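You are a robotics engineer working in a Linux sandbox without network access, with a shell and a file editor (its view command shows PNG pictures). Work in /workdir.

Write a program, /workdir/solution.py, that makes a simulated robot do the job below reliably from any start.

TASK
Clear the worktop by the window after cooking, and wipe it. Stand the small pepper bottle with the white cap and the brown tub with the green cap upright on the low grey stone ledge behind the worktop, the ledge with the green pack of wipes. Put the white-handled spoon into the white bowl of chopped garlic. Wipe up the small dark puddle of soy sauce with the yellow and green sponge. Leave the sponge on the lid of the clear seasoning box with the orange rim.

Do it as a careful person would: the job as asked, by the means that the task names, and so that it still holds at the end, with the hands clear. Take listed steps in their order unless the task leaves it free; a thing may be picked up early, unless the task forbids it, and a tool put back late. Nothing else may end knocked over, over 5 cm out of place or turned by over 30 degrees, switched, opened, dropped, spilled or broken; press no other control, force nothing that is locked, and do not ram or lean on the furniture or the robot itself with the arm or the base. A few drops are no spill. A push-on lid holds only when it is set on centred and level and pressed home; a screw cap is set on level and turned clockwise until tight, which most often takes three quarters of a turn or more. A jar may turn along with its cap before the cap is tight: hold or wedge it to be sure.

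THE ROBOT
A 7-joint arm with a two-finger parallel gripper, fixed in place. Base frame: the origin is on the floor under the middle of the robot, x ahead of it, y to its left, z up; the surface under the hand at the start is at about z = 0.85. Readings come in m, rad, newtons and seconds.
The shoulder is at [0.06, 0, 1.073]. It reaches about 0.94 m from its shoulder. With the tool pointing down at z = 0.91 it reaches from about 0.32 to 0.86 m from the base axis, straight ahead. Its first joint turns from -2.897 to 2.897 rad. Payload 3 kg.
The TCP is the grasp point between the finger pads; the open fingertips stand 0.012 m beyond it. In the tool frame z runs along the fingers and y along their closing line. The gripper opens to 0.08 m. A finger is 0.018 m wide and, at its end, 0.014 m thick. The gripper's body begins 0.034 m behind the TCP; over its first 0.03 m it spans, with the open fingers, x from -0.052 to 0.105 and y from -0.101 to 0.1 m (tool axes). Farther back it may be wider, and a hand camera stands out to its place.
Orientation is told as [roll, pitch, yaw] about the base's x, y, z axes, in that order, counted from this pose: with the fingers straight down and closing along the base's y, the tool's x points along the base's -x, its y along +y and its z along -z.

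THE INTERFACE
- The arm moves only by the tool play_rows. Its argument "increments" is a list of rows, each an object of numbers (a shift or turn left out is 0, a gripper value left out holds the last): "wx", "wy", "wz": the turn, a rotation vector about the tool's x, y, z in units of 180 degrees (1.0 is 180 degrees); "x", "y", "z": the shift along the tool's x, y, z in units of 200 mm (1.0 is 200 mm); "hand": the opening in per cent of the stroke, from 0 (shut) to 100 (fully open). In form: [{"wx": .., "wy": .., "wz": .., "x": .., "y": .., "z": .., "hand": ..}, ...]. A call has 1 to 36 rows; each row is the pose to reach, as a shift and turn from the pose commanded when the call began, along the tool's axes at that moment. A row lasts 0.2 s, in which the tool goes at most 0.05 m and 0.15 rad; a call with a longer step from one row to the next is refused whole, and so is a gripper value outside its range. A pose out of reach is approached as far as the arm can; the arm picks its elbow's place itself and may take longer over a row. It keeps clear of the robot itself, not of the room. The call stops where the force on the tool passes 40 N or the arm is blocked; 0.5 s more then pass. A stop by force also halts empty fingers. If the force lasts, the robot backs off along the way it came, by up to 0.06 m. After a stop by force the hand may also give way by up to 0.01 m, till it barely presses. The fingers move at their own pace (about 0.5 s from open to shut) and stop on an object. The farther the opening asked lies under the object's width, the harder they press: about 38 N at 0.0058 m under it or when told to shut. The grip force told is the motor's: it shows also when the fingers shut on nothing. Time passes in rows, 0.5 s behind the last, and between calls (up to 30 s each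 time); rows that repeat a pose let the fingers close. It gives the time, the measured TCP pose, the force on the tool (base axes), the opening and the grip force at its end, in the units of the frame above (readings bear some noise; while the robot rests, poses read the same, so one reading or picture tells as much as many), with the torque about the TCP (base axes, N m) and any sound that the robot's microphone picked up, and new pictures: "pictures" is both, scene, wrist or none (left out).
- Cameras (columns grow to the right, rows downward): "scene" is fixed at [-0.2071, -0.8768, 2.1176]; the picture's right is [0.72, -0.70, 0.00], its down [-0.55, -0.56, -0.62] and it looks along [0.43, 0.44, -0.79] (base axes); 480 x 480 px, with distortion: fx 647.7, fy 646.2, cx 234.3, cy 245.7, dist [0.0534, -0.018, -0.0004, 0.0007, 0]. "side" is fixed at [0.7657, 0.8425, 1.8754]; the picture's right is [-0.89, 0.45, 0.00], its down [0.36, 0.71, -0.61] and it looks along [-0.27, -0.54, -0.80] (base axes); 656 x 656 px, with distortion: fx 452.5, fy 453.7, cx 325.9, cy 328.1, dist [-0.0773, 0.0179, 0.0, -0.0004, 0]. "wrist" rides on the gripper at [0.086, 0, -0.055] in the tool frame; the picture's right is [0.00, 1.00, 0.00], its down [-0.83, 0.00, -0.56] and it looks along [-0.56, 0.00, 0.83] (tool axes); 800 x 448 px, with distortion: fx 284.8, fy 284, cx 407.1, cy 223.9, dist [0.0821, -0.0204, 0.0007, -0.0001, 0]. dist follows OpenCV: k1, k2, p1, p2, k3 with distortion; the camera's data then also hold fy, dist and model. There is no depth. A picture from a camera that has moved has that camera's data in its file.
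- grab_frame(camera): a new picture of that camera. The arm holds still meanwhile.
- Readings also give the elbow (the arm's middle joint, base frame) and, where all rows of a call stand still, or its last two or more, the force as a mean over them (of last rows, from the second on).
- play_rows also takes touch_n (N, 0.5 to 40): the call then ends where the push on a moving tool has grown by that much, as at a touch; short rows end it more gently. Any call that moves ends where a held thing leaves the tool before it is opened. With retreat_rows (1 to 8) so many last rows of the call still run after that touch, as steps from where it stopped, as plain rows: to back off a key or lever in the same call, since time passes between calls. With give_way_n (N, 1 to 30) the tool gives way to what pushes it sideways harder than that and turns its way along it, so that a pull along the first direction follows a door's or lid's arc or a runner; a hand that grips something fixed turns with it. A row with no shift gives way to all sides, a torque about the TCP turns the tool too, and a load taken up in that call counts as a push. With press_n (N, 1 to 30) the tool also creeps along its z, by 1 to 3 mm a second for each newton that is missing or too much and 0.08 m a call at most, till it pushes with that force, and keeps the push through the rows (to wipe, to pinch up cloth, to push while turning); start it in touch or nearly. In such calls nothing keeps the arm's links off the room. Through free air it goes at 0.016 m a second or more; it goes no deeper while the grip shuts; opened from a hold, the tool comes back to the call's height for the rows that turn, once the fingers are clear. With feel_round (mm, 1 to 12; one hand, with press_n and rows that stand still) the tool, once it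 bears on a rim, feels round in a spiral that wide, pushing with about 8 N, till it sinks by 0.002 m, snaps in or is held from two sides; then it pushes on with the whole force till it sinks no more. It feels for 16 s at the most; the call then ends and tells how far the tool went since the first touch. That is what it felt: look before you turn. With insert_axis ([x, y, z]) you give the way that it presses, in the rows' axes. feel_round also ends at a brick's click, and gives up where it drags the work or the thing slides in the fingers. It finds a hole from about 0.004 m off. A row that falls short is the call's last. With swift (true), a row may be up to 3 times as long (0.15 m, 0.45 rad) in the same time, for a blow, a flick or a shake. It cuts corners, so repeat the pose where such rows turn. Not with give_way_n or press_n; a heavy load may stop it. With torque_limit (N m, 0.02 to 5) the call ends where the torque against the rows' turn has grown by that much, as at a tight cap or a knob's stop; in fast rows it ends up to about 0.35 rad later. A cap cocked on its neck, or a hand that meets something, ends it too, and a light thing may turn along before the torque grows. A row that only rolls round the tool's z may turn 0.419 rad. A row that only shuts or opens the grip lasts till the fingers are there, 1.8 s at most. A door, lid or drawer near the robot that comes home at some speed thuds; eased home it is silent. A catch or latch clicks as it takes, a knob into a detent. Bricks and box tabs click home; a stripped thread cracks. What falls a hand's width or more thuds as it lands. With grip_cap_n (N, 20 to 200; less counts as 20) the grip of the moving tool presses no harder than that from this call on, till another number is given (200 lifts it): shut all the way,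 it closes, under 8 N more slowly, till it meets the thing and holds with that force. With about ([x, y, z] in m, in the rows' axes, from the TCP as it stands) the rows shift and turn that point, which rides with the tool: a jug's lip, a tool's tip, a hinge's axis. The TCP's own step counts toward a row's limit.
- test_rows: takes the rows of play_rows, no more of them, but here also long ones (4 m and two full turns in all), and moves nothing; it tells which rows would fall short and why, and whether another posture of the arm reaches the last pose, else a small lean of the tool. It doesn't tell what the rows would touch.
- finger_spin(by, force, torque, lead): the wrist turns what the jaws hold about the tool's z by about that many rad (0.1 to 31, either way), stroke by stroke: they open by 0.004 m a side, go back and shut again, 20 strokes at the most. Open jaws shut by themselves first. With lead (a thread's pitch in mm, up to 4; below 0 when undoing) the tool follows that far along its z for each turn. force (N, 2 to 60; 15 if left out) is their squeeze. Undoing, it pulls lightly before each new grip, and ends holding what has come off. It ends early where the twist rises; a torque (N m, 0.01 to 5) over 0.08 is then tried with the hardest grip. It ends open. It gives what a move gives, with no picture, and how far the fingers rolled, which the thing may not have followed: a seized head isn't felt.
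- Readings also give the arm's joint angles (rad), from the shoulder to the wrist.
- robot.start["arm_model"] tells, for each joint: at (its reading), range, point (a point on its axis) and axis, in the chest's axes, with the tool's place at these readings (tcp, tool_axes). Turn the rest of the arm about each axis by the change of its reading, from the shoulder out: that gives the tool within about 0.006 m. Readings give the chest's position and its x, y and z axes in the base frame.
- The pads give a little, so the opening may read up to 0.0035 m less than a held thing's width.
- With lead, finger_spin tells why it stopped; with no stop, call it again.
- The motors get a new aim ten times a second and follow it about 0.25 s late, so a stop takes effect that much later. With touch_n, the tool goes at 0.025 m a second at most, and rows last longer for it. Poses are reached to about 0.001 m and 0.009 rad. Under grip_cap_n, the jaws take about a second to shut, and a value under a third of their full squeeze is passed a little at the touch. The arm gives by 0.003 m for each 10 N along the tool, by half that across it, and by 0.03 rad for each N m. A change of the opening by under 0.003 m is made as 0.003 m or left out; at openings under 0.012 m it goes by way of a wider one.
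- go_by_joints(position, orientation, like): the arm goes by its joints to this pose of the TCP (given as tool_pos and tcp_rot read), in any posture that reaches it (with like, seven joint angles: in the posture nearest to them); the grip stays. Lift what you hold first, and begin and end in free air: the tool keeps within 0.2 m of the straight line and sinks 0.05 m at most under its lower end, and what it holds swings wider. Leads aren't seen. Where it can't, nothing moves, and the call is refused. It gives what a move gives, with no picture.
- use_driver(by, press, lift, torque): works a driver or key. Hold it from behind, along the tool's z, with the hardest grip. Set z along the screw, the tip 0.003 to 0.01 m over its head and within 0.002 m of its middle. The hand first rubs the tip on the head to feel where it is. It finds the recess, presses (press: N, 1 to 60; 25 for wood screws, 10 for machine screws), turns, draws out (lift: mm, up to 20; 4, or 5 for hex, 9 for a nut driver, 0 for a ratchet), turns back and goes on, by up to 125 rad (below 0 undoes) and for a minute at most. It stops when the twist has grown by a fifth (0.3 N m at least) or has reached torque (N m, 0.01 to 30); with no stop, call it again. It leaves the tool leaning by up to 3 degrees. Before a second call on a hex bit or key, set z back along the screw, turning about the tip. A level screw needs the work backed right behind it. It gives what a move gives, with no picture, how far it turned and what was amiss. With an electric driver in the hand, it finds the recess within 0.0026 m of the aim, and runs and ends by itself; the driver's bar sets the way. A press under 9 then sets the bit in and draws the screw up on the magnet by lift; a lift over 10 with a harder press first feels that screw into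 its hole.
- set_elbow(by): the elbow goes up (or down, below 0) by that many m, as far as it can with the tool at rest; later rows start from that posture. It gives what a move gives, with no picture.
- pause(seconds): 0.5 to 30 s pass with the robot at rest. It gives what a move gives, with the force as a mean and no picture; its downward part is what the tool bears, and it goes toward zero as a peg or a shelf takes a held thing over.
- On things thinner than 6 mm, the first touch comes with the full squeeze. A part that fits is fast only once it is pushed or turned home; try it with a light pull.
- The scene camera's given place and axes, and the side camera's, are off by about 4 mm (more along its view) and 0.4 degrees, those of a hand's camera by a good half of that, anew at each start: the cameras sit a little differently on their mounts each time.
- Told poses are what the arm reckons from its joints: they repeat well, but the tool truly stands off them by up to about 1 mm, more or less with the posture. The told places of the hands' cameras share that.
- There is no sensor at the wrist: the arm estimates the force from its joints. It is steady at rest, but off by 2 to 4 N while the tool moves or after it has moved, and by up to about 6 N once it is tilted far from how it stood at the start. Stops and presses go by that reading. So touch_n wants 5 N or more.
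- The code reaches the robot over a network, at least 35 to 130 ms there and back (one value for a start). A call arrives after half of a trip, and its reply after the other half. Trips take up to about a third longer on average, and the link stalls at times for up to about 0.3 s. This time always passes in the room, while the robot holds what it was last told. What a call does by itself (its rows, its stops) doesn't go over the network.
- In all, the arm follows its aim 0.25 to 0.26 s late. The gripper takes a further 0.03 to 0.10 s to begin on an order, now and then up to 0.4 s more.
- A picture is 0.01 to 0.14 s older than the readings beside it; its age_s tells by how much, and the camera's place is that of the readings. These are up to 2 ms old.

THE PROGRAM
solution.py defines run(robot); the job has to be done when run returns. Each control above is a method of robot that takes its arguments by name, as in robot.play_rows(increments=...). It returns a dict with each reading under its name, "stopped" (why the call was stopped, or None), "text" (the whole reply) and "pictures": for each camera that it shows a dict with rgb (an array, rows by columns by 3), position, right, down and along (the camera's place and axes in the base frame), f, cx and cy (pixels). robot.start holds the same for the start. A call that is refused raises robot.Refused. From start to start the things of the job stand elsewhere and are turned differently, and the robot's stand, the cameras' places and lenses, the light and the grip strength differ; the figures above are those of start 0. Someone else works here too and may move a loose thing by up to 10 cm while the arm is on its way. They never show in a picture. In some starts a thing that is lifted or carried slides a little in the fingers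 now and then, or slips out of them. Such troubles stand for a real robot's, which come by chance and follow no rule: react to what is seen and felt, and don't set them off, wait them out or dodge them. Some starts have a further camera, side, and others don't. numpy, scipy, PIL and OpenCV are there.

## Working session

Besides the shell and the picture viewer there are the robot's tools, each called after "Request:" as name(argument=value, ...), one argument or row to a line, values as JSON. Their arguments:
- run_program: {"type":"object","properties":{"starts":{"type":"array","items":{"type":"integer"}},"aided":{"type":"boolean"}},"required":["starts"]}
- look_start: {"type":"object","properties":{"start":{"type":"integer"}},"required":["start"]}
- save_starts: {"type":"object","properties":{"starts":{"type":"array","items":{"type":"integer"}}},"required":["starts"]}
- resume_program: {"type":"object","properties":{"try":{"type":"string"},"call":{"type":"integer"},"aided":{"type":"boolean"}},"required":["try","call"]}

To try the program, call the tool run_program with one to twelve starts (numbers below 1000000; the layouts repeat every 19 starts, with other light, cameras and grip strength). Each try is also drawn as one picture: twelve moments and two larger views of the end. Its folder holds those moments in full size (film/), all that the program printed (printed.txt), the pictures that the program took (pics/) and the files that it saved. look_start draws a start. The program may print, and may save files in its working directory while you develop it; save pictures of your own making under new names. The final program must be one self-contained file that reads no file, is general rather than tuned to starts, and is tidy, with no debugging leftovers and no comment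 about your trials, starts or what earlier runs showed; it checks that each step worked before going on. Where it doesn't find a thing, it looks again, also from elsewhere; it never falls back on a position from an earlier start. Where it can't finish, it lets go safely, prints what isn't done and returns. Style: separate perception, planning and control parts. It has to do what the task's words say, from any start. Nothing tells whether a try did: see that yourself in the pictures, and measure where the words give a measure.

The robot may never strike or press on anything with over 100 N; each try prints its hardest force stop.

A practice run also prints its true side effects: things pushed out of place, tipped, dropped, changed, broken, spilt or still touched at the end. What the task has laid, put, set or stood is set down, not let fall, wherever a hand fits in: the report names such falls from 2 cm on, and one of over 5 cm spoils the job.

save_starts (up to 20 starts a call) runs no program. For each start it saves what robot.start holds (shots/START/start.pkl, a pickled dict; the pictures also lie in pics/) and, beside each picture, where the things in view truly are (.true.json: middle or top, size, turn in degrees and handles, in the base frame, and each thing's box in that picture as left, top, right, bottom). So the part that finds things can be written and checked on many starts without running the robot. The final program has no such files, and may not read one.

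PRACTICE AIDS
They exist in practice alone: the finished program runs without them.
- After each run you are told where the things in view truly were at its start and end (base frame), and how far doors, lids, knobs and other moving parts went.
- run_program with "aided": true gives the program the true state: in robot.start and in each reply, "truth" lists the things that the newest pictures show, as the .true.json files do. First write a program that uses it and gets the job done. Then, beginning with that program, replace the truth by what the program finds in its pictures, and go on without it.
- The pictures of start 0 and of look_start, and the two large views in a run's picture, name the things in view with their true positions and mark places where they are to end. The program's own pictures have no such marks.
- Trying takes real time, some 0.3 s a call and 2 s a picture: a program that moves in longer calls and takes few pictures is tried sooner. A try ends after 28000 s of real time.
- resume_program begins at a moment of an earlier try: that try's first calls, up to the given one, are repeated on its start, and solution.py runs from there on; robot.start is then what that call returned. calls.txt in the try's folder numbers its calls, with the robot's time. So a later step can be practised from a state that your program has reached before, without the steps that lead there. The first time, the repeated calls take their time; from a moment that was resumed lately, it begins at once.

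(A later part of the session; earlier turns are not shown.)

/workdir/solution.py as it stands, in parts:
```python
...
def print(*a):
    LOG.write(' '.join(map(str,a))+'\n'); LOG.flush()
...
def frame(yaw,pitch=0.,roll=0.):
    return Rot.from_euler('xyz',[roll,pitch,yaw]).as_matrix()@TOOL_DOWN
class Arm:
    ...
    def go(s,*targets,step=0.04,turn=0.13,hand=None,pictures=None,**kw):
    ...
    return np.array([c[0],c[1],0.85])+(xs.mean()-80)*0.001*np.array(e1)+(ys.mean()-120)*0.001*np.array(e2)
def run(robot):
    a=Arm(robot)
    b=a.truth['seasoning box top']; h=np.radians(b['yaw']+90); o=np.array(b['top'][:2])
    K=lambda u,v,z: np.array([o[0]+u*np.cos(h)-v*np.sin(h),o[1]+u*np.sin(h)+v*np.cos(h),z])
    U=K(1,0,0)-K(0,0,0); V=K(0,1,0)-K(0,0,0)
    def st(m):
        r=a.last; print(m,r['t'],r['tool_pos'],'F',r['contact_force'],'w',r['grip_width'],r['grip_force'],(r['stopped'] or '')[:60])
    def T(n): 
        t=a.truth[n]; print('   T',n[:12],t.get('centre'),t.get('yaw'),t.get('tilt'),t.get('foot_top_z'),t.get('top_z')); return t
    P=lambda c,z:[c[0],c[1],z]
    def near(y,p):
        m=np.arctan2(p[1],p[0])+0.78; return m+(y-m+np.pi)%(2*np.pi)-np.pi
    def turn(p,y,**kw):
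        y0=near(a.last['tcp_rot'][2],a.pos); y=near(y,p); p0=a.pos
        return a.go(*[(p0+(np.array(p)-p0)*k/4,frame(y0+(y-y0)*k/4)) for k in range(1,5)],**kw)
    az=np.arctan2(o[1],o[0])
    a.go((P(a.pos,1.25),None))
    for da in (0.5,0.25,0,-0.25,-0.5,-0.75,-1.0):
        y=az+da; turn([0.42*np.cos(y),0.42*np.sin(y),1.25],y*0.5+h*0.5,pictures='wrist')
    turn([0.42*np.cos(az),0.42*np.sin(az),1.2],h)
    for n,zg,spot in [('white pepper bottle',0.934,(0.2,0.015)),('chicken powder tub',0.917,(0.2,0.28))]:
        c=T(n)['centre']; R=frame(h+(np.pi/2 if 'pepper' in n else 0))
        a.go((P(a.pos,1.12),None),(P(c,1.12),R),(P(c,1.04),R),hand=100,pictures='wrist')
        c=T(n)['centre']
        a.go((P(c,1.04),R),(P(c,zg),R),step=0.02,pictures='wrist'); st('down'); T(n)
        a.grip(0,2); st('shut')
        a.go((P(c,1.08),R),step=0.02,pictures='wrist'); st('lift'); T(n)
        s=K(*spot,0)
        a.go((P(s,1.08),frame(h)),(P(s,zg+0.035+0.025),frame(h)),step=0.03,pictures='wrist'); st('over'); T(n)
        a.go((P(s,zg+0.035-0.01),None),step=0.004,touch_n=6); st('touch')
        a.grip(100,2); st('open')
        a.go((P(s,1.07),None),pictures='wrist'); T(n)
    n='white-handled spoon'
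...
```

View /workdir/v/a.png

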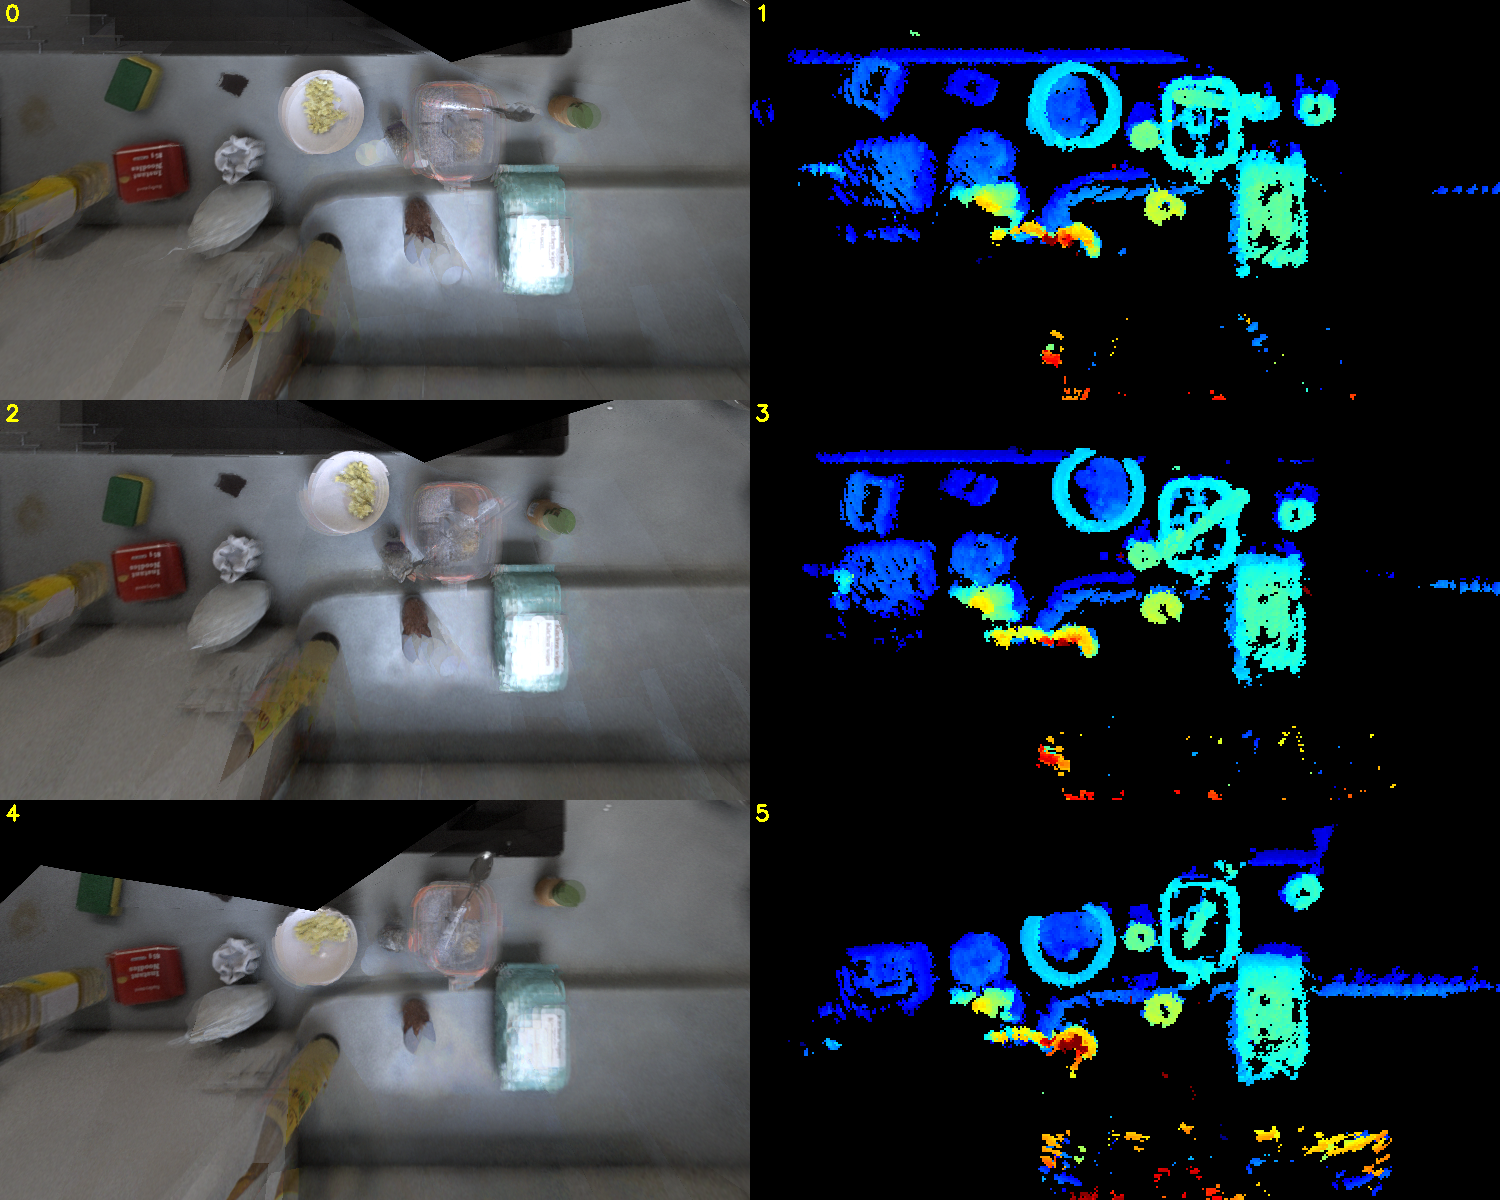

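```bash
cd /workdir; cp solution.py aided1.py; python3 - <<'E'
s=open('aided1.py').read()
s=s[:s.index('def run(robot):')]+'''
def run(robot):
    a=Arm(robot)
    P=lambda c,z:[c[0],c[1],z]
    def near(y,p):
        m=np.arctan2(p[1],p[0])+0.78; return m+(y-m+np.pi)%(2*np.pi)-np.pi
    def turn(p,y,**kw):
        y0=near(a.last['tcp_rot'][2],a.pos); y=near(y,p); p0=a.pos; L=[]
        for k in range(1,7):
            q=p0+(np.array(p)-p0)*k/6; r=np.hypot(*q[:2]); q[:2]*=max(1,0.33/r); L.append((q,frame(y0+(y-y0)*k/6)))
        return a.go(*L,**kw)
    p=a.pos; p[:2]*=0.36/np.hypot(*p[:2]); a.go((P(p,1.25),None))
    for k,y in enumerate(np.linspace(-1.1,1.5,11)):
        r=0.33+0.05*(k%2); turn([r*np.cos(y),r*np.sin(y),1.27],y,pictures='wrist')
    T=a.truth
    for n,top in [('white pepper bottle',0.959),('chicken powder tub',0.943),('white-handled spoon',0.945),('white bowl',0.918),('sponge',0.882)]:
        c=np.array(T[n]['centre']); y=np.arctan2(c[1],c[0]); f=np.array([np.cos(y),np.sin(y),0]); l=np.array([-f[1],f[0],0])
        for off in (-0.01*f+0.045*l,-0.01*f-0.045*l,0.05*f):
            turn(P(c+off,1.16),y,pictures='wrist')
        c=np.array(T[n]['centre'])
        b=T['seasoning box top']; h=np.radians(b['yaw']+90)
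        y={'white-handled spoon':np.radians(T[n].get('yaw',0)),'sponge':h+0.5,'white pepper bottle':h+np.pi/2}.get(n,y)
        if 'spoon' in n: c-=0.045*np.array([np.cos(y),np.sin(y),0])
        turn(P(c,1.16),y); a.go((P(c,top+0.05),None),pictures='wrist'); print(n,a.last['joint angles'],a.last['tcp_rot'],y); a.go((P(c,1.16),None))
'''
open('solution.py','w').write(s)
E
```

```text
(no output)
```

Request:
run_program(
  starts=[12,13,14,15,16,17,18,19,21,22,26,29],
  aided=true,
)

```text
start 12: the program ran to its end; ended at 85 s after 42 calls; force stops 0; side effects: sponge was laid on the spill, not wiped over it; picture: runs/007_start12/film.png
truly, at the start (base frame, m): white pepper bottle middle [0.41, 0.09, 0.903], turned -90.0 degrees; stone ledge top [0.69, 0.43, 0.885], turned -90.0 degrees; chicken powder tub middle [0.319, 0.43, 0.895], turned -12.0 degrees; white-handled spoon middle [0.413, 0.247, 0.934], turned 112.0 degrees; white bowl middle [0.362, -0.04, 0.884], turned -96.0 degrees; sponge middle [0.315, -0.431, 0.866]; seasoning box top top [0.386, 0.206, 0.932], turned -90.0 degrees; lid middle [0.554, 0.134, 0.973], turned -90.0 degrees; seasoning box clasp middle [0.484, 0.206, 0.935], turned to 88.0 degrees (shut 0.0, open 90.0); wipes pack lid middle [0.572, 0.346, 0.951], turned to -0.0 degrees (shut 0.0, open 150.0); wipes lid frame middle [0.572, 0.347, 0.947], turned -90.0 degrees; seasoning box lid middle [0.386, 0.206, 0.93], turned to -0.0 degrees (shut 0.0, open 105.0); lid middle [0.41, 0.09, 0.951], turned -90.0 degrees; five-spice jar middle [0.554, 0.134, 0.933], turned -90.0 degrees; kitchen wipes pack middle [0.57, 0.347, 0.915]; stock cup middle [0.422, 0.236, 0.889], turned -90.0 degrees
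truly, at the end (base frame, m): white pepper bottle middle [0.41, 0.09, 0.903], turned -90.0 degrees; stone ledge top [0.69, 0.43, 0.885], turned -90.0 degrees; chicken powder tub middle [0.319, 0.43, 0.895], turned -12.0 degrees; white-handled spoon middle [0.413, 0.247, 0.934], turned 112.0 degrees; white bowl middle [0.362, -0.04, 0.884], turned -96.0 degrees; sponge middle [0.315, -0.431, 0.866]; seasoning box top top [0.386, 0.206, 0.932], turned -90.0 degrees; lid middle [0.515, -0.55, 1.117], turned -90.0 degrees; sunflower oil bottle middle [0.515, -0.55, 0.986], turned -90.0 degrees; noodle packet middle [0.49, -0.42, 0.866], turned -82.0 degrees; crumpled tissue middle [0.459, -0.233, 0.872], its own corners [[0.427, -0.243, 0.854], [0.457, -0.243, 0.853], [0.509, -0.228, 0.851], [0.461, -0.201, 0.864]], 26% lying open; starch bag middle [0.545, -0.222, 0.934], turned -87.0 degrees; light switch rocker middle [0.601, -0.156, 0.967], turned to 7.0 degrees (shut -7.0, open 7.0)
truly, parts that move: seasoning box clasp turns from 0 (shut) to 90 (open) degrees: 88 at the start, 88 to 88 on the way, 88 at the end; wipes pack lid turns from 0 (shut) to 150 (open) degrees: -0 at the start, -0 to -0 on the way, -0 at the end; seasoning box lid turns from 0 (shut) to 105 (open) degrees: -0 at the start, -0 to -0 on the way, -0 at the end; light switch rocker turns from -7 (shut) to 7 (open) degrees: 7 at the start, 7 to 7 on the way, 7 at the end

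start 13: the program ran to its end; ended at 86 s after 42 calls; force stops 0; side effects: sponge was laid on the spill, not wiped over it; picture: runs/007_start13/film.png
truly, at the start (base frame, m): white pepper bottle middle [0.344, 0.332, 0.903], turned -142.0 degrees; stone ledge top [0.325, 0.792, 0.885], turned -45.0 degrees; chicken powder tub middle [0.126, 0.467, 0.895], turned -110.0 degrees; white-handled spoon middle [0.247, 0.422, 0.94], turned 71.0 degrees; white bowl middle [0.434, 0.206, 0.884], turned 7.0 degrees; sponge middle [0.743, -0.117, 0.866]; seasoning box top top [0.268, 0.419, 0.932], turned -45.0 degrees; crumpled tissue middle [0.63, 0.16, 0.872], its own corners [[0.615, 0.13, 0.854], [0.636, 0.151, 0.853], [0.662, 0.199, 0.851], [0.609, 0.184, 0.864]], 26% lying open; lid middle [0.344, 0.332, 0.951], turned -142.0 degrees; starch bag middle [0.684, 0.229, 0.934], turned -42.0 degrees; light switch rocker middle [0.676, 0.314, 0.967], turned to 7.0 degrees (shut -7.0, open 7.0); lid middle [0.621, 0.414, 1.111], turned -80.0 degrees; lid middle [0.894, -0.025, 1.117], turned -45.0 degrees
truly, at the end (base frame, m): white pepper bottle middle [0.344, 0.332, 0.903], turned -142.0 degrees; stone ledge top [0.325, 0.792, 0.885], turned -45.0 degrees; chicken powder tub middle [0.126, 0.467, 0.895], turned -110.0 degrees; white-handled spoon middle [0.247, 0.422, 0.94], turned 71.0 degrees; white bowl middle [0.434, 0.206, 0.884], turned 7.0 degrees; sponge middle [0.743, -0.117, 0.866]; seasoning box top top [0.268, 0.419, 0.932], turned -45.0 degrees; lid middle [0.894, -0.025, 1.117], turned -45.0 degrees; sunflower oil bottle middle [0.894, -0.025, 0.986], turned -45.0 degrees; noodle packet middle [0.785, 0.049, 0.866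], turned -37.0 degrees; crumpled tissue middle [0.63, 0.16, 0.872], its own corners [[0.615, 0.13, 0.854], [0.636, 0.151, 0.853], [0.662, 0.199, 0.851], [0.609, 0.184, 0.864]], 26% lying open; starch bag middle [0.684, 0.229, 0.934], turned -42.0 degrees
truly, parts that move: light switch rocker turns from -7 (shut) to 7 (open) degrees: 7 at the start, 7 to 7 on the way, 7 at the end; seasoning box lid turns from 0 (shut) to 105 (open) degrees: -0 at the start, -0 to -0 on the way, -0 at the end; seasoning box clasp turns from 0 (shut) to 90 (open) degrees: 88 at the start, 88 to 88 on the way, 88 at the end; wipes pack lid turns from 0 (shut) to 150 (open) degrees: -0 at the start, -0 to -0 on the way, -0 at the end

start 14: the program ran to its end; ended at 92 s after 42 calls; force stops 0; side effects: sponge was laid on the spill, not wiped over it; picture: runs/007_start14/film.png
truly, at the start (base frame, m): white pepper bottle middle [0.311, 0.243, 0.903], turned 141.0 degrees; stone ledge top [0.29, 0.686, 0.885], turned -45.0 degrees; chicken powder tub middle [0.056, 0.442, 0.895], turned -43.0 degrees; white-handled spoon middle [0.205, 0.317, 0.94], turned -152.0 degrees; white bowl middle [0.411, 0.139, 0.884], turned 134.0 degrees; sponge middle [0.718, -0.257, 0.866]; seasoning box top top [0.233, 0.313, 0.932], turned -45.0 degrees; lid middle [0.585, 0.308, 1.111], turned -80.0 degrees; lid middle [0.403, 0.38, 0.973], turned -45.0 degrees; lid middle [0.311, 0.243, 0.951], turned 141.0 degrees; seasoning box clasp middle [0.302, 0.382, 0.935], turned to 88.0 degrees (shut 0.0, open 90.0); five-spice jar middle [0.403, 0.38, 0.933], turned -45.0 degrees; seasoning box lid middle [0.233, 0.313, 0.93], turned to -0.0 degrees (shut 0.0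, open 105.0); soy sauce bottle middle [0.585, 0.308, 1.001], turned -80.0 degrees; wipes pack lid middle [0.266, 0.543, 0.951], turned to -0.0 degrees (shut 0.0, open 150.0); wipes lid frame middle [0.265, 0.544, 0.947], turned -45.0 degrees
truly, at the end (base frame, m): white pepper bottle middle [0.311, 0.243, 0.903], turned 141.0 degrees; chicken powder tub middle [0.056, 0.442, 0.895], turned -43.0 degrees; white-handled spoon middle [0.205, 0.317, 0.94], turned -152.0 degrees; white bowl middle [0.411, 0.139, 0.884], turned 134.0 degrees; sponge middle [0.718, -0.257, 0.866]; seasoning box top top [0.233, 0.313, 0.932], turned -45.0 degrees; lid middle [0.859, -0.131, 1.117], turned -45.0 degrees; sunflower oil bottle middle [0.859, -0.131, 0.986], turned -45.0 degrees; noodle packet middle [0.75, -0.057, 0.866], turned -37.0 degrees; crumpled tissue middle [0.595, 0.054, 0.872], its own corners [[0.58, 0.024, 0.854], [0.601, 0.045, 0.853], [0.627, 0.093, 0.851], [0.574, 0.078, 0.864]], 26% lying open
truly, parts that move: seasoning box clasp turns from 0 (shut) to 90 (open) degrees: 88 at the start, 88 to 88 on the way, 88 at the end; seasoning box lid turns from 0 (shut) to 105 (open) degrees: -0 at the start, -0 to -0 on the way, -0 at the end; wipes pack lid turns from 0 (shut) to 150 (open) degrees: -0 at the start, -0 to -0 on the way, -0 at the end; light switch rocker turns from -7 (shut) to 7 (open) degrees: 7 at the start, 7 to 7 on the way, 7 at the end; hob power key slides from 0 (shut) to 2 (open) mm: -0 at the start, -0 to -0 on the way, -0 at the end; hob minus key slides from 0 (shut) to 2 (open) mm: -0 at the start, -0 to -0 on the way, -0 at the end

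start 15: the program ran to its end; ended at 87 s after 42 calls; force stops 0; side effects: sponge was laid on the spill, not wiped over it; picture: runs/007_start15/film.png
truly, at the start (base frame, m): white pepper bottle middle [0.269, 0.235, 0.903], turned 119.0 degrees; stone ledge top [0.255, 0.721, 0.885], turned -45.0 degrees; chicken powder tub middle [0.049, 0.404, 0.895], turned 24.0 degrees; white-handled spoon middle [0.182, 0.33, 0.94], turned 75.0 degrees; white bowl middle [0.412, 0.151, 0.884], turned 52.0 degrees; sponge middle [0.632, -0.205, 0.866]; seasoning box top top [0.198, 0.348, 0.932], turned -45.0 degrees; lid middle [0.368, 0.415, 0.973], turned -45.0 degrees; seasoning box clasp middle [0.267, 0.418, 0.935], turned to 88.0 degrees (shut 0.0, open 90.0); wipes pack lid middle [0.23, 0.578, 0.951], turned to -0.0 degrees (shut 0.0, open 150.0); wipes lid frame middle [0.23, 0.579, 0.947], turned -45.0 degrees; five-spice jar middle [0.368, 0.415, 0.933], turned -45.0 degrees; lid middle [0.55, 0.344, 1.111], turned -80.0 degrees; seasoning box lid middle [0.198, 0.348, 0.93], turned to -0.0 degrees (shut 0.0, open 105.0); kitchen wipes pack middle [0.229, 0.578, 0.915]; lid middle [0.269, 0.235, 0.951], turned 119.0 degrees
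truly, at the end (base frame, m): white pepper bottle middle [0.269, 0.235, 0.903], turned 119.0 degrees; stone ledge top [0.255, 0.721, 0.885], turned -45.0 degrees; chicken powder tub middle [0.049, 0.404, 0.895], turned 24.0 degrees; white-handled spoon middle [0.182, 0.33, 0.94], turned 75.0 degrees; white bowl middle [0.412, 0.151, 0.884], turned 52.0 degrees; sponge middle [0.632, -0.205, 0.866]; seasoning box top top [0.198, 0.348, 0.932], turned -45.0 degrees; lid middle [0.824, -0.095, 1.117], turned -45.0 degrees; sunflower oil bottle middle [0.824, -0.095, 0.986], turned -45.0 degrees; noodle packet middle [0.714, -0.021, 0.866], turned -37.0 degrees; crumpled tissue middle [0.56, 0.089, 0.872], its own corners [[0.544, 0.059, 0.854], [0.565, 0.08, 0.853], [0.591, 0.128, 0.851], [0.539, 0.113, 0.864]], 26% lying open; starch bag middle [0.613, 0.158, 0.934], turned -42.0 degrees
truly, parts that move: seasoning box clasp turns from 0 (shut) to 90 (open) degrees: 88 at the start, 88 to 88 on the way, 88 at the end; wipes pack lid turns from 0 (shut) to 150 (open) degrees: -0 at the start, -0 to -0 on the way, -0 at the end; seasoning box lid turns from 0 (shut) to 105 (open) degrees: -0 at the start, -0 to -0 on the way, -0 at the end; light switch rocker turns from -7 (shut) to 7 (open) degrees: 7 at the start, 7 to 7 on the way, 7 at the end

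start 16: the program ran to its end; ended at 88 s after 42 calls; force stops 0; side effects: sponge was laid on the spill, not wiped over it; picture: runs/007_start16/film.png
truly, at the start (base frame, m): white pepper bottle middle [0.46, -0.06, 0.903], turned -90.0 degrees; stone ledge top [0.74, 0.28, 0.885], turned -90.0 degrees; chicken powder tub middle [0.398, 0.253, 0.895], turned 6.0 degrees; white-handled spoon middle [0.468, 0.054, 0.94], turned -77.0 degrees; white bowl middle [0.387, -0.227, 0.884], turned 62.0 degrees; sponge middle [0.374, -0.528, 0.866]; seasoning box top top [0.436, 0.056, 0.932], turned -90.0 degrees; lid middle [0.398, 0.253, 0.935], turned 6.0 degrees; seasoning box lid middle [0.436, 0.056, 0.93], turned to -0.0 degrees (shut 0.0, open 105.0); seasoning box clasp middle [0.534, 0.056, 0.935], turned to 88.0 degrees (shut 0.0, open 90.0); pepper cup middle [0.393, 0.086, 0.889], turned -90.0 degrees; lid middle [0.46, -0.06, 0.951], turned -90.0 degrees; little plastic spoon middle [0.431, 0.056, 0.886], turned -142.0 degrees; stock cup middle [0.472, 0.086, 0.889], turned -90.0 degrees; salt cup middle [0.393, 0.024, 0.889], turned -90.0 degrees; seasoning box middle [0.439, 0.056, 0.889], turned -90.0 degrees
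truly, at the end (base frame, m): white pepper bottle middle [0.46, -0.06, 0.903], turned -90.0 degrees; stone ledge top [0.74, 0.28, 0.885], turned -90.0 degrees; chicken powder tub middle [0.398, 0.253, 0.895], turned 6.0 degrees; white-handled spoon middle [0.468, 0.054, 0.94], turned -77.0 degrees; white bowl middle [0.387, -0.227, 0.884], turned 62.0 degrees; sponge middle [0.374, -0.528, 0.866]; seasoning box top top [0.436, 0.056, 0.932], turned -90.0 degrees; lid middle [0.565, -0.7, 1.117], turned -90.0 degrees; sunflower oil bottle middle [0.565, -0.7, 0.986], turned -90.0 degrees; noodle packet middle [0.54, -0.57, 0.866], turned -82.0 degrees; crumpled tissue middle [0.509, -0.383, 0.872], its own corners [[0.477, -0.393, 0.854], [0.507, -0.393, 0.853], [0.559, -0.378, 0.851], [0.511, -0.351, 0.864]], 26% lying open; starch bag middle [0.595, -0.372, 0.934], turned -87.0 degrees; light switch rocker middle [0.651, -0.306, 0.967], turned to 7.0 degrees (shut -7.0, open 7.0)
truly, parts that move: seasoning box lid turns from 0 (shut) to 105 (open) degrees: -0 at the start, -0 to -0 on the way, -0 at the end; seasoning box clasp turns from 0 (shut) to 90 (open) degrees: 88 at the start, 88 to 88 on the way, 88 at the end; wipes pack lid turns from 0 (shut) to 150 (open) degrees: -0 at the start, -0 to -0 on the way, -0 at the end; light switch rocker turns from -7 (shut) to 7 (open) degrees: 7 at the start, 7 to 7 on the way, 7 at the end

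start 17: the program ran to its end; ended at 91 s after 42 calls; force stops 0; side effects: sponge was laid on the spill, not wiped over it; picture: runs/007_start17/film.png
truly, at the start (base frame, m): white pepper bottle middle [0.339, 0.34, 0.903], turned -138.0 degrees; stone ledge top [0.325, 0.792, 0.885], turned -45.0 degrees; chicken powder tub middle [0.08, 0.551, 0.895], turned 35.0 degrees; white-handled spoon middle [0.279, 0.39, 0.94], turned -144.0 degrees; white bowl middle [0.474, 0.228, 0.884], turned 26.0 degrees; sponge middle [0.648, -0.009, 0.866]; seasoning box top top [0.268, 0.419, 0.932], turned -45.0 degrees; lid middle [0.339, 0.34, 0.951], turned -138.0 degrees; crumpled tissue middle [0.63, 0.16, 0.872], its own corners [[0.615, 0.13, 0.854], [0.636, 0.151, 0.853], [0.662, 0.199, 0.851], [0.609, 0.184, 0.864]], 26% lying open; lid middle [0.621, 0.414, 1.111], turned -80.0 degrees; starch bag middle [0.684, 0.229, 0.934], turned -42.0 degrees; light switch rocker middle [0.676, 0.314, 0.967], turned to 7.0 degrees (shut -7.0, open 7.0); salt cup middle [0.261, 0.365, 0.889], turned -45.0 degrees; seasoning box lid middle [0.268, 0.419, 0.93], turned to -0.0 degrees (shut 0.0, open 105.0); soy sauce bottle middle [0.621, 0.414, 1.001], turned -80.0 degrees; lid middle [0.438, 0.486, 0.973], turned -45.0 degrees
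truly, at the end (base frame, m): white pepper bottle middle [0.339, 0.34, 0.903], turned -138.0 degrees; stone ledge top [0.325, 0.792, 0.885], turned -45.0 degrees; chicken powder tub middle [0.08, 0.551, 0.895], turned 35.0 degrees; white-handled spoon middle [0.279, 0.39, 0.94], turned -144.0 degrees; white bowl middle [0.474, 0.228, 0.884], turned 26.0 degrees; sponge middle [0.648, -0.009, 0.866]; seasoning box top top [0.268, 0.419, 0.932], turned -45.0 degrees; lid middle [0.894, -0.025, 1.117], turned -45.0 degrees; sunflower oil bottle middle [0.894, -0.025, 0.986], turned -45.0 degrees; noodle packet middle [0.785, 0.049, 0.866], turned -37.0 degrees; crumpled tissue middle [0.63, 0.16, 0.872], its own corners [[0.615, 0.13, 0.854], [0.636, 0.151, 0.853], [0.662, 0.199, 0.851], [0.609, 0.184, 0.864]], 26% lying open; starch bag middle [0.684, 0.229, 0.934], turned -42.0 degrees; light switch rocker middle [0.676, 0.314, 0.967], turned to 7.0 degrees (shut -7.0, open 7.0); lid middle [0.621, 0.414, 1.111], turned -80.0 degrees
truly, parts that move: light switch rocker turns from -7 (shut) to 7 (open) degrees: 7 at the start, 7 to 7 on the way, 7 at the end; seasoning box lid turns from 0 (shut) to 105 (open) degrees: -0 at the start, -0 to -0 on the way, -0 at the end; seasoning box clasp turns from 0 (shut) to 90 (open) degrees: 88 at the start, 88 to 88 on the way, 88 at the end; wipes pack lid turns from 0 (shut) to 150 (open) degrees: -0 at the start, -0 to -0 on the way, -0 at the end

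start 18: the program ran to its end; ended at 99 s after 42 calls; force stops 0; side effects: sponge was laid on the spill, not wiped over it; picture: runs/007_start18/film.png
truly, at the start (base frame, m): white pepper bottle middle [0.409, -0.068, 0.903], turned -31.0 degrees; stone ledge top [0.74, 0.28, 0.885], turned -90.0 degrees; chicken powder tub middle [0.363, 0.228, 0.895], turned -30.0 degrees; white-handled spoon middle [0.436, 0.064, 0.94], turned -131.0 degrees; white bowl middle [0.377, -0.192, 0.884], turned -1.0 degrees; sponge middle [0.351, -0.615, 0.866]; seasoning box top top [0.436, 0.056, 0.932], turned -90.0 degrees; lid middle [0.682, -0.196, 1.111], turned -125.0 degrees; lid middle [0.604, -0.016, 0.973], turned -90.0 degrees; five-spice jar middle [0.604, -0.016, 0.933], turned -90.0 degrees; lid middle [0.409, -0.068, 0.951], turned -31.0 degrees; seasoning box clasp middle [0.534, 0.056, 0.935], turned to 88.0 degrees (shut 0.0, open 90.0); soy sauce bottle middle [0.682, -0.196, 1.001], turned -125.0 degrees; seasoning box lid middle [0.436, 0.056, 0.93], turned to -0.0 degrees (shut 0.0, open 105.0); sugar cup middle [0.472, 0.024, 0.889], turned -90.0 degrees; stock cup middle [0.472, 0.086, 0.889], turned -90.0 degrees
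truly, at the end (base frame, m): white pepper bottle middle [0.409, -0.068, 0.903], turned -31.0 degrees; stone ledge top [0.74, 0.28, 0.885], turned -90.0 degrees; chicken powder tub middle [0.363, 0.228, 0.895], turned -30.0 degrees; white-handled spoon middle [0.436, 0.064, 0.94], turned -131.0 degrees; white bowl middle [0.377, -0.192, 0.884], turned -1.0 degrees; sponge middle [0.351, -0.615, 0.866]; seasoning box top top [0.436, 0.056, 0.932], turned -90.0 degrees; lid middle [0.565, -0.7, 1.117], turned -90.0 degrees; sunflower oil bottle middle [0.565, -0.7, 0.986], turned -90.0 degrees; noodle packet middle [0.54, -0.57, 0.866], turned -82.0 degrees; crumpled tissue middle [0.509, -0.383, 0.872], its own corners [[0.477, -0.393, 0.854], [0.507, -0.393, 0.853], [0.559, -0.378, 0.851], [0.511, -0.351, 0.864]], 26% lying open; starch bag middle [0.595, -0.372, 0.934], turned -87.0 degrees
truly, parts that move: seasoning box clasp turns from 0 (shut) to 90 (open) degrees: 88 at the start, 88 to 88 on the way, 88 at the end; seasoning box lid turns from 0 (shut) to 105 (open) degrees: -0 at the start, -0 to -0 on the way, -0 at the end; wipes pack lid turns from 0 (shut) to 150 (open) degrees: -0 at the start, -0 to -0 on the way, -0 at the end; light switch rocker turns from -7 (shut) to 7 (open) degrees: 7 at the start, 7 to 7 on the way, 7 at the end

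start 19: the program ran to its end; ended at 83 s after 42 calls; force stops 0; side effects: sponge was laid on the spill, not wiped over it; picture: runs/007_start19/film.png
truly, at the start (base frame, m): white pepper bottle middle [0.45, -0.131, 0.903], turned -42.0 degrees; stone ledge top [0.74, 0.23, 0.885], turned -90.0 degrees; chicken powder tub middle [0.411, 0.188, 0.895], turned 97.0 degrees; white-handled spoon middle [0.448, 0.044, 0.934], turned 91.0 degrees; white bowl middle [0.442, -0.291, 0.884], turned -80.0 degrees; sponge middle [0.377, -0.697, 0.866]; seasoning box top top [0.436, 0.006, 0.932], turned -90.0 degrees; lid middle [0.682, -0.246, 1.111], turned -125.0 degrees; lid middle [0.45, -0.131, 0.951], turned -42.0 degrees; lid middle [0.603, -0.067, 0.973], turned -90.0 degrees; soy sauce bottle middle [0.682, -0.246, 1.001], turned -125.0 degrees; five-spice jar middle [0.603, -0.067, 0.933], turned -90.0 degrees; light switch rocker middle [0.65, -0.356, 0.967], turned to 7.0 degrees (shut -7.0, open 7.0); seasoning box clasp middle [0.534, 0.006, 0.935], turned to 88.0 degrees (shut 0.0, open 90.0); seasoning box lid middle [0.436, 0.006, 0.93], turned to -0.0 degrees (shut 0.0, open 105.0); sugar cup middle [0.472, -0.026, 0.889], turned -90.0 degrees
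truly, at the end (base frame, m): white pepper bottle middle [0.45, -0.131, 0.903], turned -42.0 degrees; stone ledge top [0.74, 0.23, 0.885], turned -90.0 degrees; chicken powder tub middle [0.411, 0.188, 0.895], turned 97.0 degrees; white-handled spoon middle [0.448, 0.044, 0.934], turned 91.0 degrees; white bowl middle [0.442, -0.291, 0.884], turned -80.0 degrees; sponge middle [0.377, -0.697, 0.866]; seasoning box top top [0.436, 0.006, 0.932], turned -90.0 degrees; lid middle [0.565, -0.75, 1.117], turned -90.0 degrees; sunflower oil bottle middle [0.565, -0.75, 0.986], turned -90.0 degrees; noodle packet middle [0.54, -0.62, 0.866], turned -82.0 degrees; crumpled tissue middle [0.509, -0.433, 0.872], its own corners [[0.477, -0.443, 0.854], [0.507, -0.443, 0.853], [0.559, -0.428, 0.851], [0.511, -0.401, 0.864]], 26% lying open; starch bag middle [0.595, -0.422, 0.934], turned -87.0 degrees
truly, parts that move: light switch rocker turns from -7 (shut) to 7 (open) degrees: 7 at the start, 7 to 7 on the way, 7 at the end; seasoning box clasp turns from 0 (shut) to 90 (open) degrees: 88 at the start, 88 to 88 on the way, 88 at the end; seasoning box lid turns from 0 (shut) to 105 (open) degrees: -0 at the start, -0 to -0 on the way, -0 at the end; wipes pack lid turns from 0 (shut) to 150 (open) degrees: -0 at the start, -0 to -0 on the way, -0 at the end

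start 21: the program ran to its end; ended at 98 s after 42 calls; force stops 0; side effects: sponge was laid on the spill, not wiped over it; picture: runs/007_start21/film.png
truly, at the start (base frame, m): white pepper bottle middle [0.41, -0.01, 0.903], turned -90.0 degrees; chicken powder tub middle [0.344, 0.291, 0.895], turned -39.0 degrees; white-handled spoon middle [0.392, 0.109, 0.94], turned -124.0 degrees; white bowl middle [0.374, -0.167, 0.884], turned 112.0 degrees; sponge middle [0.299, -0.516, 0.866]; seasoning box top top [0.386, 0.106, 0.932], turned -90.0 degrees; lid middle [0.41, -0.01, 0.951], turned -90.0 degrees; lid middle [0.632, -0.146, 1.111], turned -125.0 degrees; light switch rocker middle [0.6, -0.256, 0.967], turned to 7.0 degrees (shut -7.0, open 7.0); crumpled tissue middle [0.459, -0.333, 0.872], its own corners [[0.427, -0.343, 0.854], [0.457, -0.343, 0.853], [0.509, -0.328, 0.851], [0.461, -0.301, 0.864]], 26% lying open; starch bag middle [0.545, -0.322, 0.934], turned -87.0 degrees; soy sauce bottle middle [0.632, -0.146, 1.001], turned -125.0 degrees; lid middle [0.554, 0.033, 0.973], turned -90.0 degrees; seasoning box lid middle [0.386, 0.106, 0.93], turned to -0.0 degrees (shut 0.0, open 105.0); five-spice jar middle [0.554, 0.033, 0.933], turned -90.0 degrees; salt cup middle [0.343, 0.074, 0.889], turned -90.0 degrees
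truly, at the end (base frame, m): white pepper bottle middle [0.41, -0.01, 0.903], turned -90.0 degrees; chicken powder tub middle [0.344, 0.291, 0.895], turned -39.0 degrees; white-handled spoon middle [0.392, 0.109, 0.94], turned -124.0 degrees; white bowl middle [0.374, -0.167, 0.884], turned 112.0 degrees; sponge middle [0.299, -0.516, 0.866]; seasoning box top top [0.386, 0.106, 0.932], turned -90.0 degrees; lid middle [0.515, -0.65, 1.117], turned -90.0 degrees; sunflower oil bottle middle [0.515, -0.65, 0.986], turned -90.0 degrees; noodle packet middle [0.49, -0.52, 0.866], turned -82.0 degrees; crumpled tissue middle [0.459, -0.333, 0.872], its own corners [[0.427, -0.343, 0.854], [0.457, -0.343, 0.853], [0.509, -0.328, 0.851], [0.461, -0.301, 0.864]], 26% lying open; starch bag middle [0.545, -0.322, 0.934], turned -87.0 degrees; light switch rocker middle [0.6, -0.256, 0.967], turned to 7.0 degrees (shut -7.0, open 7.0)
truly, parts that move: light switch rocker turns from -7 (shut) to 7 (open) degrees: 7 at the start, 7 to 7 on the way, 7 at the end; seasoning box lid turns from 0 (shut) to 105 (open) degrees: -0 at the start, -0 to -0 on the way, -0 at the end; seasoning box clasp turns from 0 (shut) to 90 (open) degrees: 88 at the start, 88 to 88 on the way, 88 at the end; wipes pack lid turns from 0 (shut) to 150 (open) degrees: -0 at the start, -0 to -0 on the way, -0 at the end

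start 22: the program ran to its end; ended at 90 s after 42 calls; force stops 0; side effects: sponge was laid on the spill, not wiped over it; picture: runs/007_start22/film.png
truly, at the start (base frame, m): white pepper bottle middle [0.439, -0.069, 0.903], turned 156.0 degrees; chicken powder tub middle [0.366, 0.221, 0.895], turned 114.0 degrees; white-handled spoon middle [0.471, 0.124, 0.934], turned 78.0 degrees; white bowl middle [0.449, -0.221, 0.884], turned -14.0 degrees; sponge middle [0.377, -0.623, 0.866]; seasoning box top top [0.436, 0.056, 0.932], turned -90.0 degrees; lid middle [0.439, -0.069, 0.951], turned 156.0 degrees; lid middle [0.603, -0.017, 0.973], turned -90.0 degrees; seasoning box clasp middle [0.534, 0.056, 0.935], turned to 88.0 degrees (shut 0.0, open 90.0); seasoning box lid middle [0.436, 0.056, 0.93], turned to -0.0 degrees (shut 0.0, open 105.0); five-spice jar middle [0.603, -0.017, 0.933], turned -90.0 degrees; sugar cup middle [0.472, 0.024, 0.889], turned -90.0 degrees; lid middle [0.682, -0.196, 1.111], turned -125.0 degrees; little plastic spoon middle [0.431, 0.056, 0.886], turned -142.0 degrees; salt cup middle [0.393, 0.024, 0.889], turned -90.0 degrees; seasoning box middle [0.439, 0.056, 0.889], turned -90.0 degrees
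truly, at the end (base frame, m): white pepper bottle middle [0.439, -0.069, 0.903], turned 156.0 degrees; chicken powder tub middle [0.366, 0.221, 0.895], turned 114.0 degrees; white-handled spoon middle [0.471, 0.124, 0.934], turned 78.0 degrees; white bowl middle [0.449, -0.221, 0.884], turned -14.0 degrees; sponge middle [0.377, -0.623, 0.866]; seasoning box top top [0.436, 0.056, 0.932], turned -90.0 degrees; lid middle [0.565, -0.7, 1.117], turned -90.0 degrees; sunflower oil bottle middle [0.565, -0.7, 0.986], turned -90.0 degrees; noodle packet middle [0.54, -0.57, 0.866], turned -82.0 degrees; crumpled tissue middle [0.509, -0.383, 0.872], its own corners [[0.477, -0.393, 0.854], [0.507, -0.393, 0.853], [0.559, -0.378, 0.851], [0.511, -0.351, 0.864]], 26% lying open; starch bag middle [0.595, -0.372, 0.934], turned -87.0 degrees
truly, parts that move: seasoning box clasp turns from 0 (shut) to 90 (open) degrees: 88 at the start, 88 to 88 on the way, 88 at the end; seasoning box lid turns from 0 (shut) to 105 (open) degrees: -0 at the start, -0 to -0 on the way, -0 at the end; wipes pack lid turns from 0 (shut) to 150 (open) degrees: -0 at the start, -0 to -0 on the way, -0 at the end; light switch rocker turns from -7 (shut) to 7 (open) degrees: 7 at the start, 7 to 7 on the way, 7 at the end

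start 26: the program ran to its end; ended at 84 s after 42 calls; force stops 0; side effects: sponge was laid on the spill, not wiped over it; picture: runs/007_start26/film.png
truly, at the start (base frame, m): white pepper bottle middle [0.392, 0.314, 0.903], turned -46.0 degrees; stone ledge top [0.325, 0.721, 0.885], turned -45.0 degrees; chicken powder tub middle [0.118, 0.472, 0.895], turned -103.0 degrees; white-handled spoon middle [0.265, 0.354, 0.94], turned -8.0 degrees; white bowl middle [0.36, 0.156, 0.884], turned -45.0 degrees; sponge middle [0.707, -0.151, 0.866]; seasoning box top top [0.268, 0.348, 0.932], turned -45.0 degrees; lid middle [0.621, 0.344, 1.111], turned -80.0 degrees; lid middle [0.392, 0.314, 0.951], turned -46.0 degrees; lid middle [0.438, 0.415, 0.973], turned -45.0 degrees; soy sauce bottle middle [0.621, 0.344, 1.001], turned -80.0 degrees; five-spice jar middle [0.438, 0.415, 0.933], turned -45.0 degrees; seasoning box clasp middle [0.338, 0.418, 0.935], turned to 88.0 degrees (shut 0.0, open 90.0); seasoning box lid middle [0.268, 0.348, 0.93], turned to -0.0 degrees (shut 0.0, open 105.0); light switch rocker middle [0.676, 0.244, 0.967], turned to 7.0 degrees (shut -7.0, open 7.0); sugar cup middle [0.317, 0.351, 0.889], turned -45.0 degrees
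truly, at the end (base frame, m): white pepper bottle middle [0.392, 0.314, 0.903], turned -46.0 degrees; stone ledge top [0.325, 0.721, 0.885], turned -45.0 degrees; chicken powder tub middle [0.118, 0.472, 0.895], turned -103.0 degrees; white-handled spoon middle [0.265, 0.354, 0.94], turned -8.0 degrees; white bowl middle [0.36, 0.156, 0.884], turned -45.0 degrees; sponge middle [0.707, -0.151, 0.866]; seasoning box top top [0.268, 0.348, 0.932], turned -45.0 degrees; lid middle [0.894, -0.095, 1.117], turned -45.0 degrees; sunflower oil bottle middle [0.894, -0.095, 0.986], turned -45.0 degrees; noodle packet middle [0.785, -0.021, 0.866], turned -37.0 degrees; crumpled tissue middle [0.63, 0.089, 0.872], its own corners [[0.615, 0.059, 0.854], [0.636, 0.08, 0.853], [0.662, 0.128, 0.851], [0.609, 0.113, 0.864]], 26% lying open; starch bag middle [0.684, 0.158, 0.934], turned -42.0 degrees; light switch rocker middle [0.676, 0.244, 0.967], turned to 7.0 degrees (shut -7.0, open 7.0)
truly, parts that move: seasoning box clasp turns from 0 (shut) to 90 (open) degrees: 88 at the start, 88 to 88 on the way, 88 at the end; seasoning box lid turns from 0 (shut) to 105 (open) degrees: -0 at the start, -0 to -0 on the way, -0 at the end; light switch rocker turns from -7 (shut) to 7 (open) degrees: 7 at the start, 7 to 7 on the way, 7 at the end; wipes pack lid turns from 0 (shut) to 150 (open) degrees: -0 at the start, -0 to -0 on the way, -0 at the end

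start 29: the program ran to its end; ended at 88 s after 42 calls; force stops 0; side effects: sponge was laid on the spill, not wiped over it; picture: runs/007_start29/film.png
truly, at the start (base frame, m): white pepper bottle middle [0.36, 0.14, 0.903], turned -90.0 degrees; stone ledge top [0.64, 0.48, 0.885], turned -90.0 degrees; chicken powder tub middle [0.27, 0.461, 0.895], turned 133.0 degrees; white-handled spoon middle [0.281, 0.282, 0.934], turned 152.0 degrees; white bowl middle [0.365, -0.004, 0.884], turned -2.0 degrees; sponge middle [0.267, -0.456, 0.866]; seasoning box top top [0.336, 0.256, 0.932], turned -90.0 degrees; lid middle [0.36, 0.14, 0.951], turned -90.0 degrees; lid middle [0.504, 0.184, 0.973], turned -90.0 degrees; seasoning box lid middle [0.336, 0.256, 0.93], turned to -0.0 degrees (shut 0.0, open 105.0); seasoning box clasp middle [0.434, 0.256, 0.935], turned to 88.0 degrees (shut 0.0, open 90.0); lid middle [0.582, 0.004, 1.111], turned -125.0 degrees; five-spice jar middle [0.504, 0.184, 0.933], turned -90.0 degrees; sugar cup middle [0.372, 0.224, 0.889], turned -90.0 degrees; salt cup middle [0.293, 0.224, 0.889], turned -90.0 degrees; little plastic spoon middle [0.331, 0.256, 0.886], turned -142.0 degrees
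truly, at the end (base frame, m): white pepper bottle middle [0.36, 0.14, 0.903], turned -90.0 degrees; stone ledge top [0.64, 0.48, 0.885], turned -90.0 degrees; chicken powder tub middle [0.27, 0.461, 0.895], turned 133.0 degrees; white-handled spoon middle [0.281, 0.282, 0.934], turned 152.0 degrees; white bowl middle [0.365, -0.004, 0.884], turned -2.0 degrees; sponge middle [0.267, -0.456, 0.866]; seasoning box top top [0.336, 0.256, 0.932], turned -90.0 degrees; lid middle [0.465, -0.5, 1.117], turned -90.0 degrees; sunflower oil bottle middle [0.465, -0.5, 0.986], turned -90.0 degrees; noodle packet middle [0.44, -0.37, 0.866], turned -82.0 degrees; crumpled tissue middle [0.409, -0.183, 0.872], its own corners [[0.377, -0.193, 0.854], [0.407, -0.193, 0.853], [0.459, -0.178, 0.851], [0.411, -0.151, 0.864]], 26% lying open; starch bag middle [0.495, -0.172, 0.934], turned -87.0 degrees
truly, parts that move: seasoning box lid turns from 0 (shut) to 105 (open) degrees: -0 at the start, -0 to -0 on the way, -0 at the end; seasoning box clasp turns from 0 (shut) to 90 (open) degrees: 88 at the start, 88 to 88 on the way, 88 at the end; light switch rocker turns from -7 (shut) to 7 (open) degrees: 7 at the start, 7 to 7 on the way, 7 at the end; wipes pack lid turns from 0 (shut) to 150 (open) degrees: -0 at the start, -0 to -0 on the way, -0 at the end
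```

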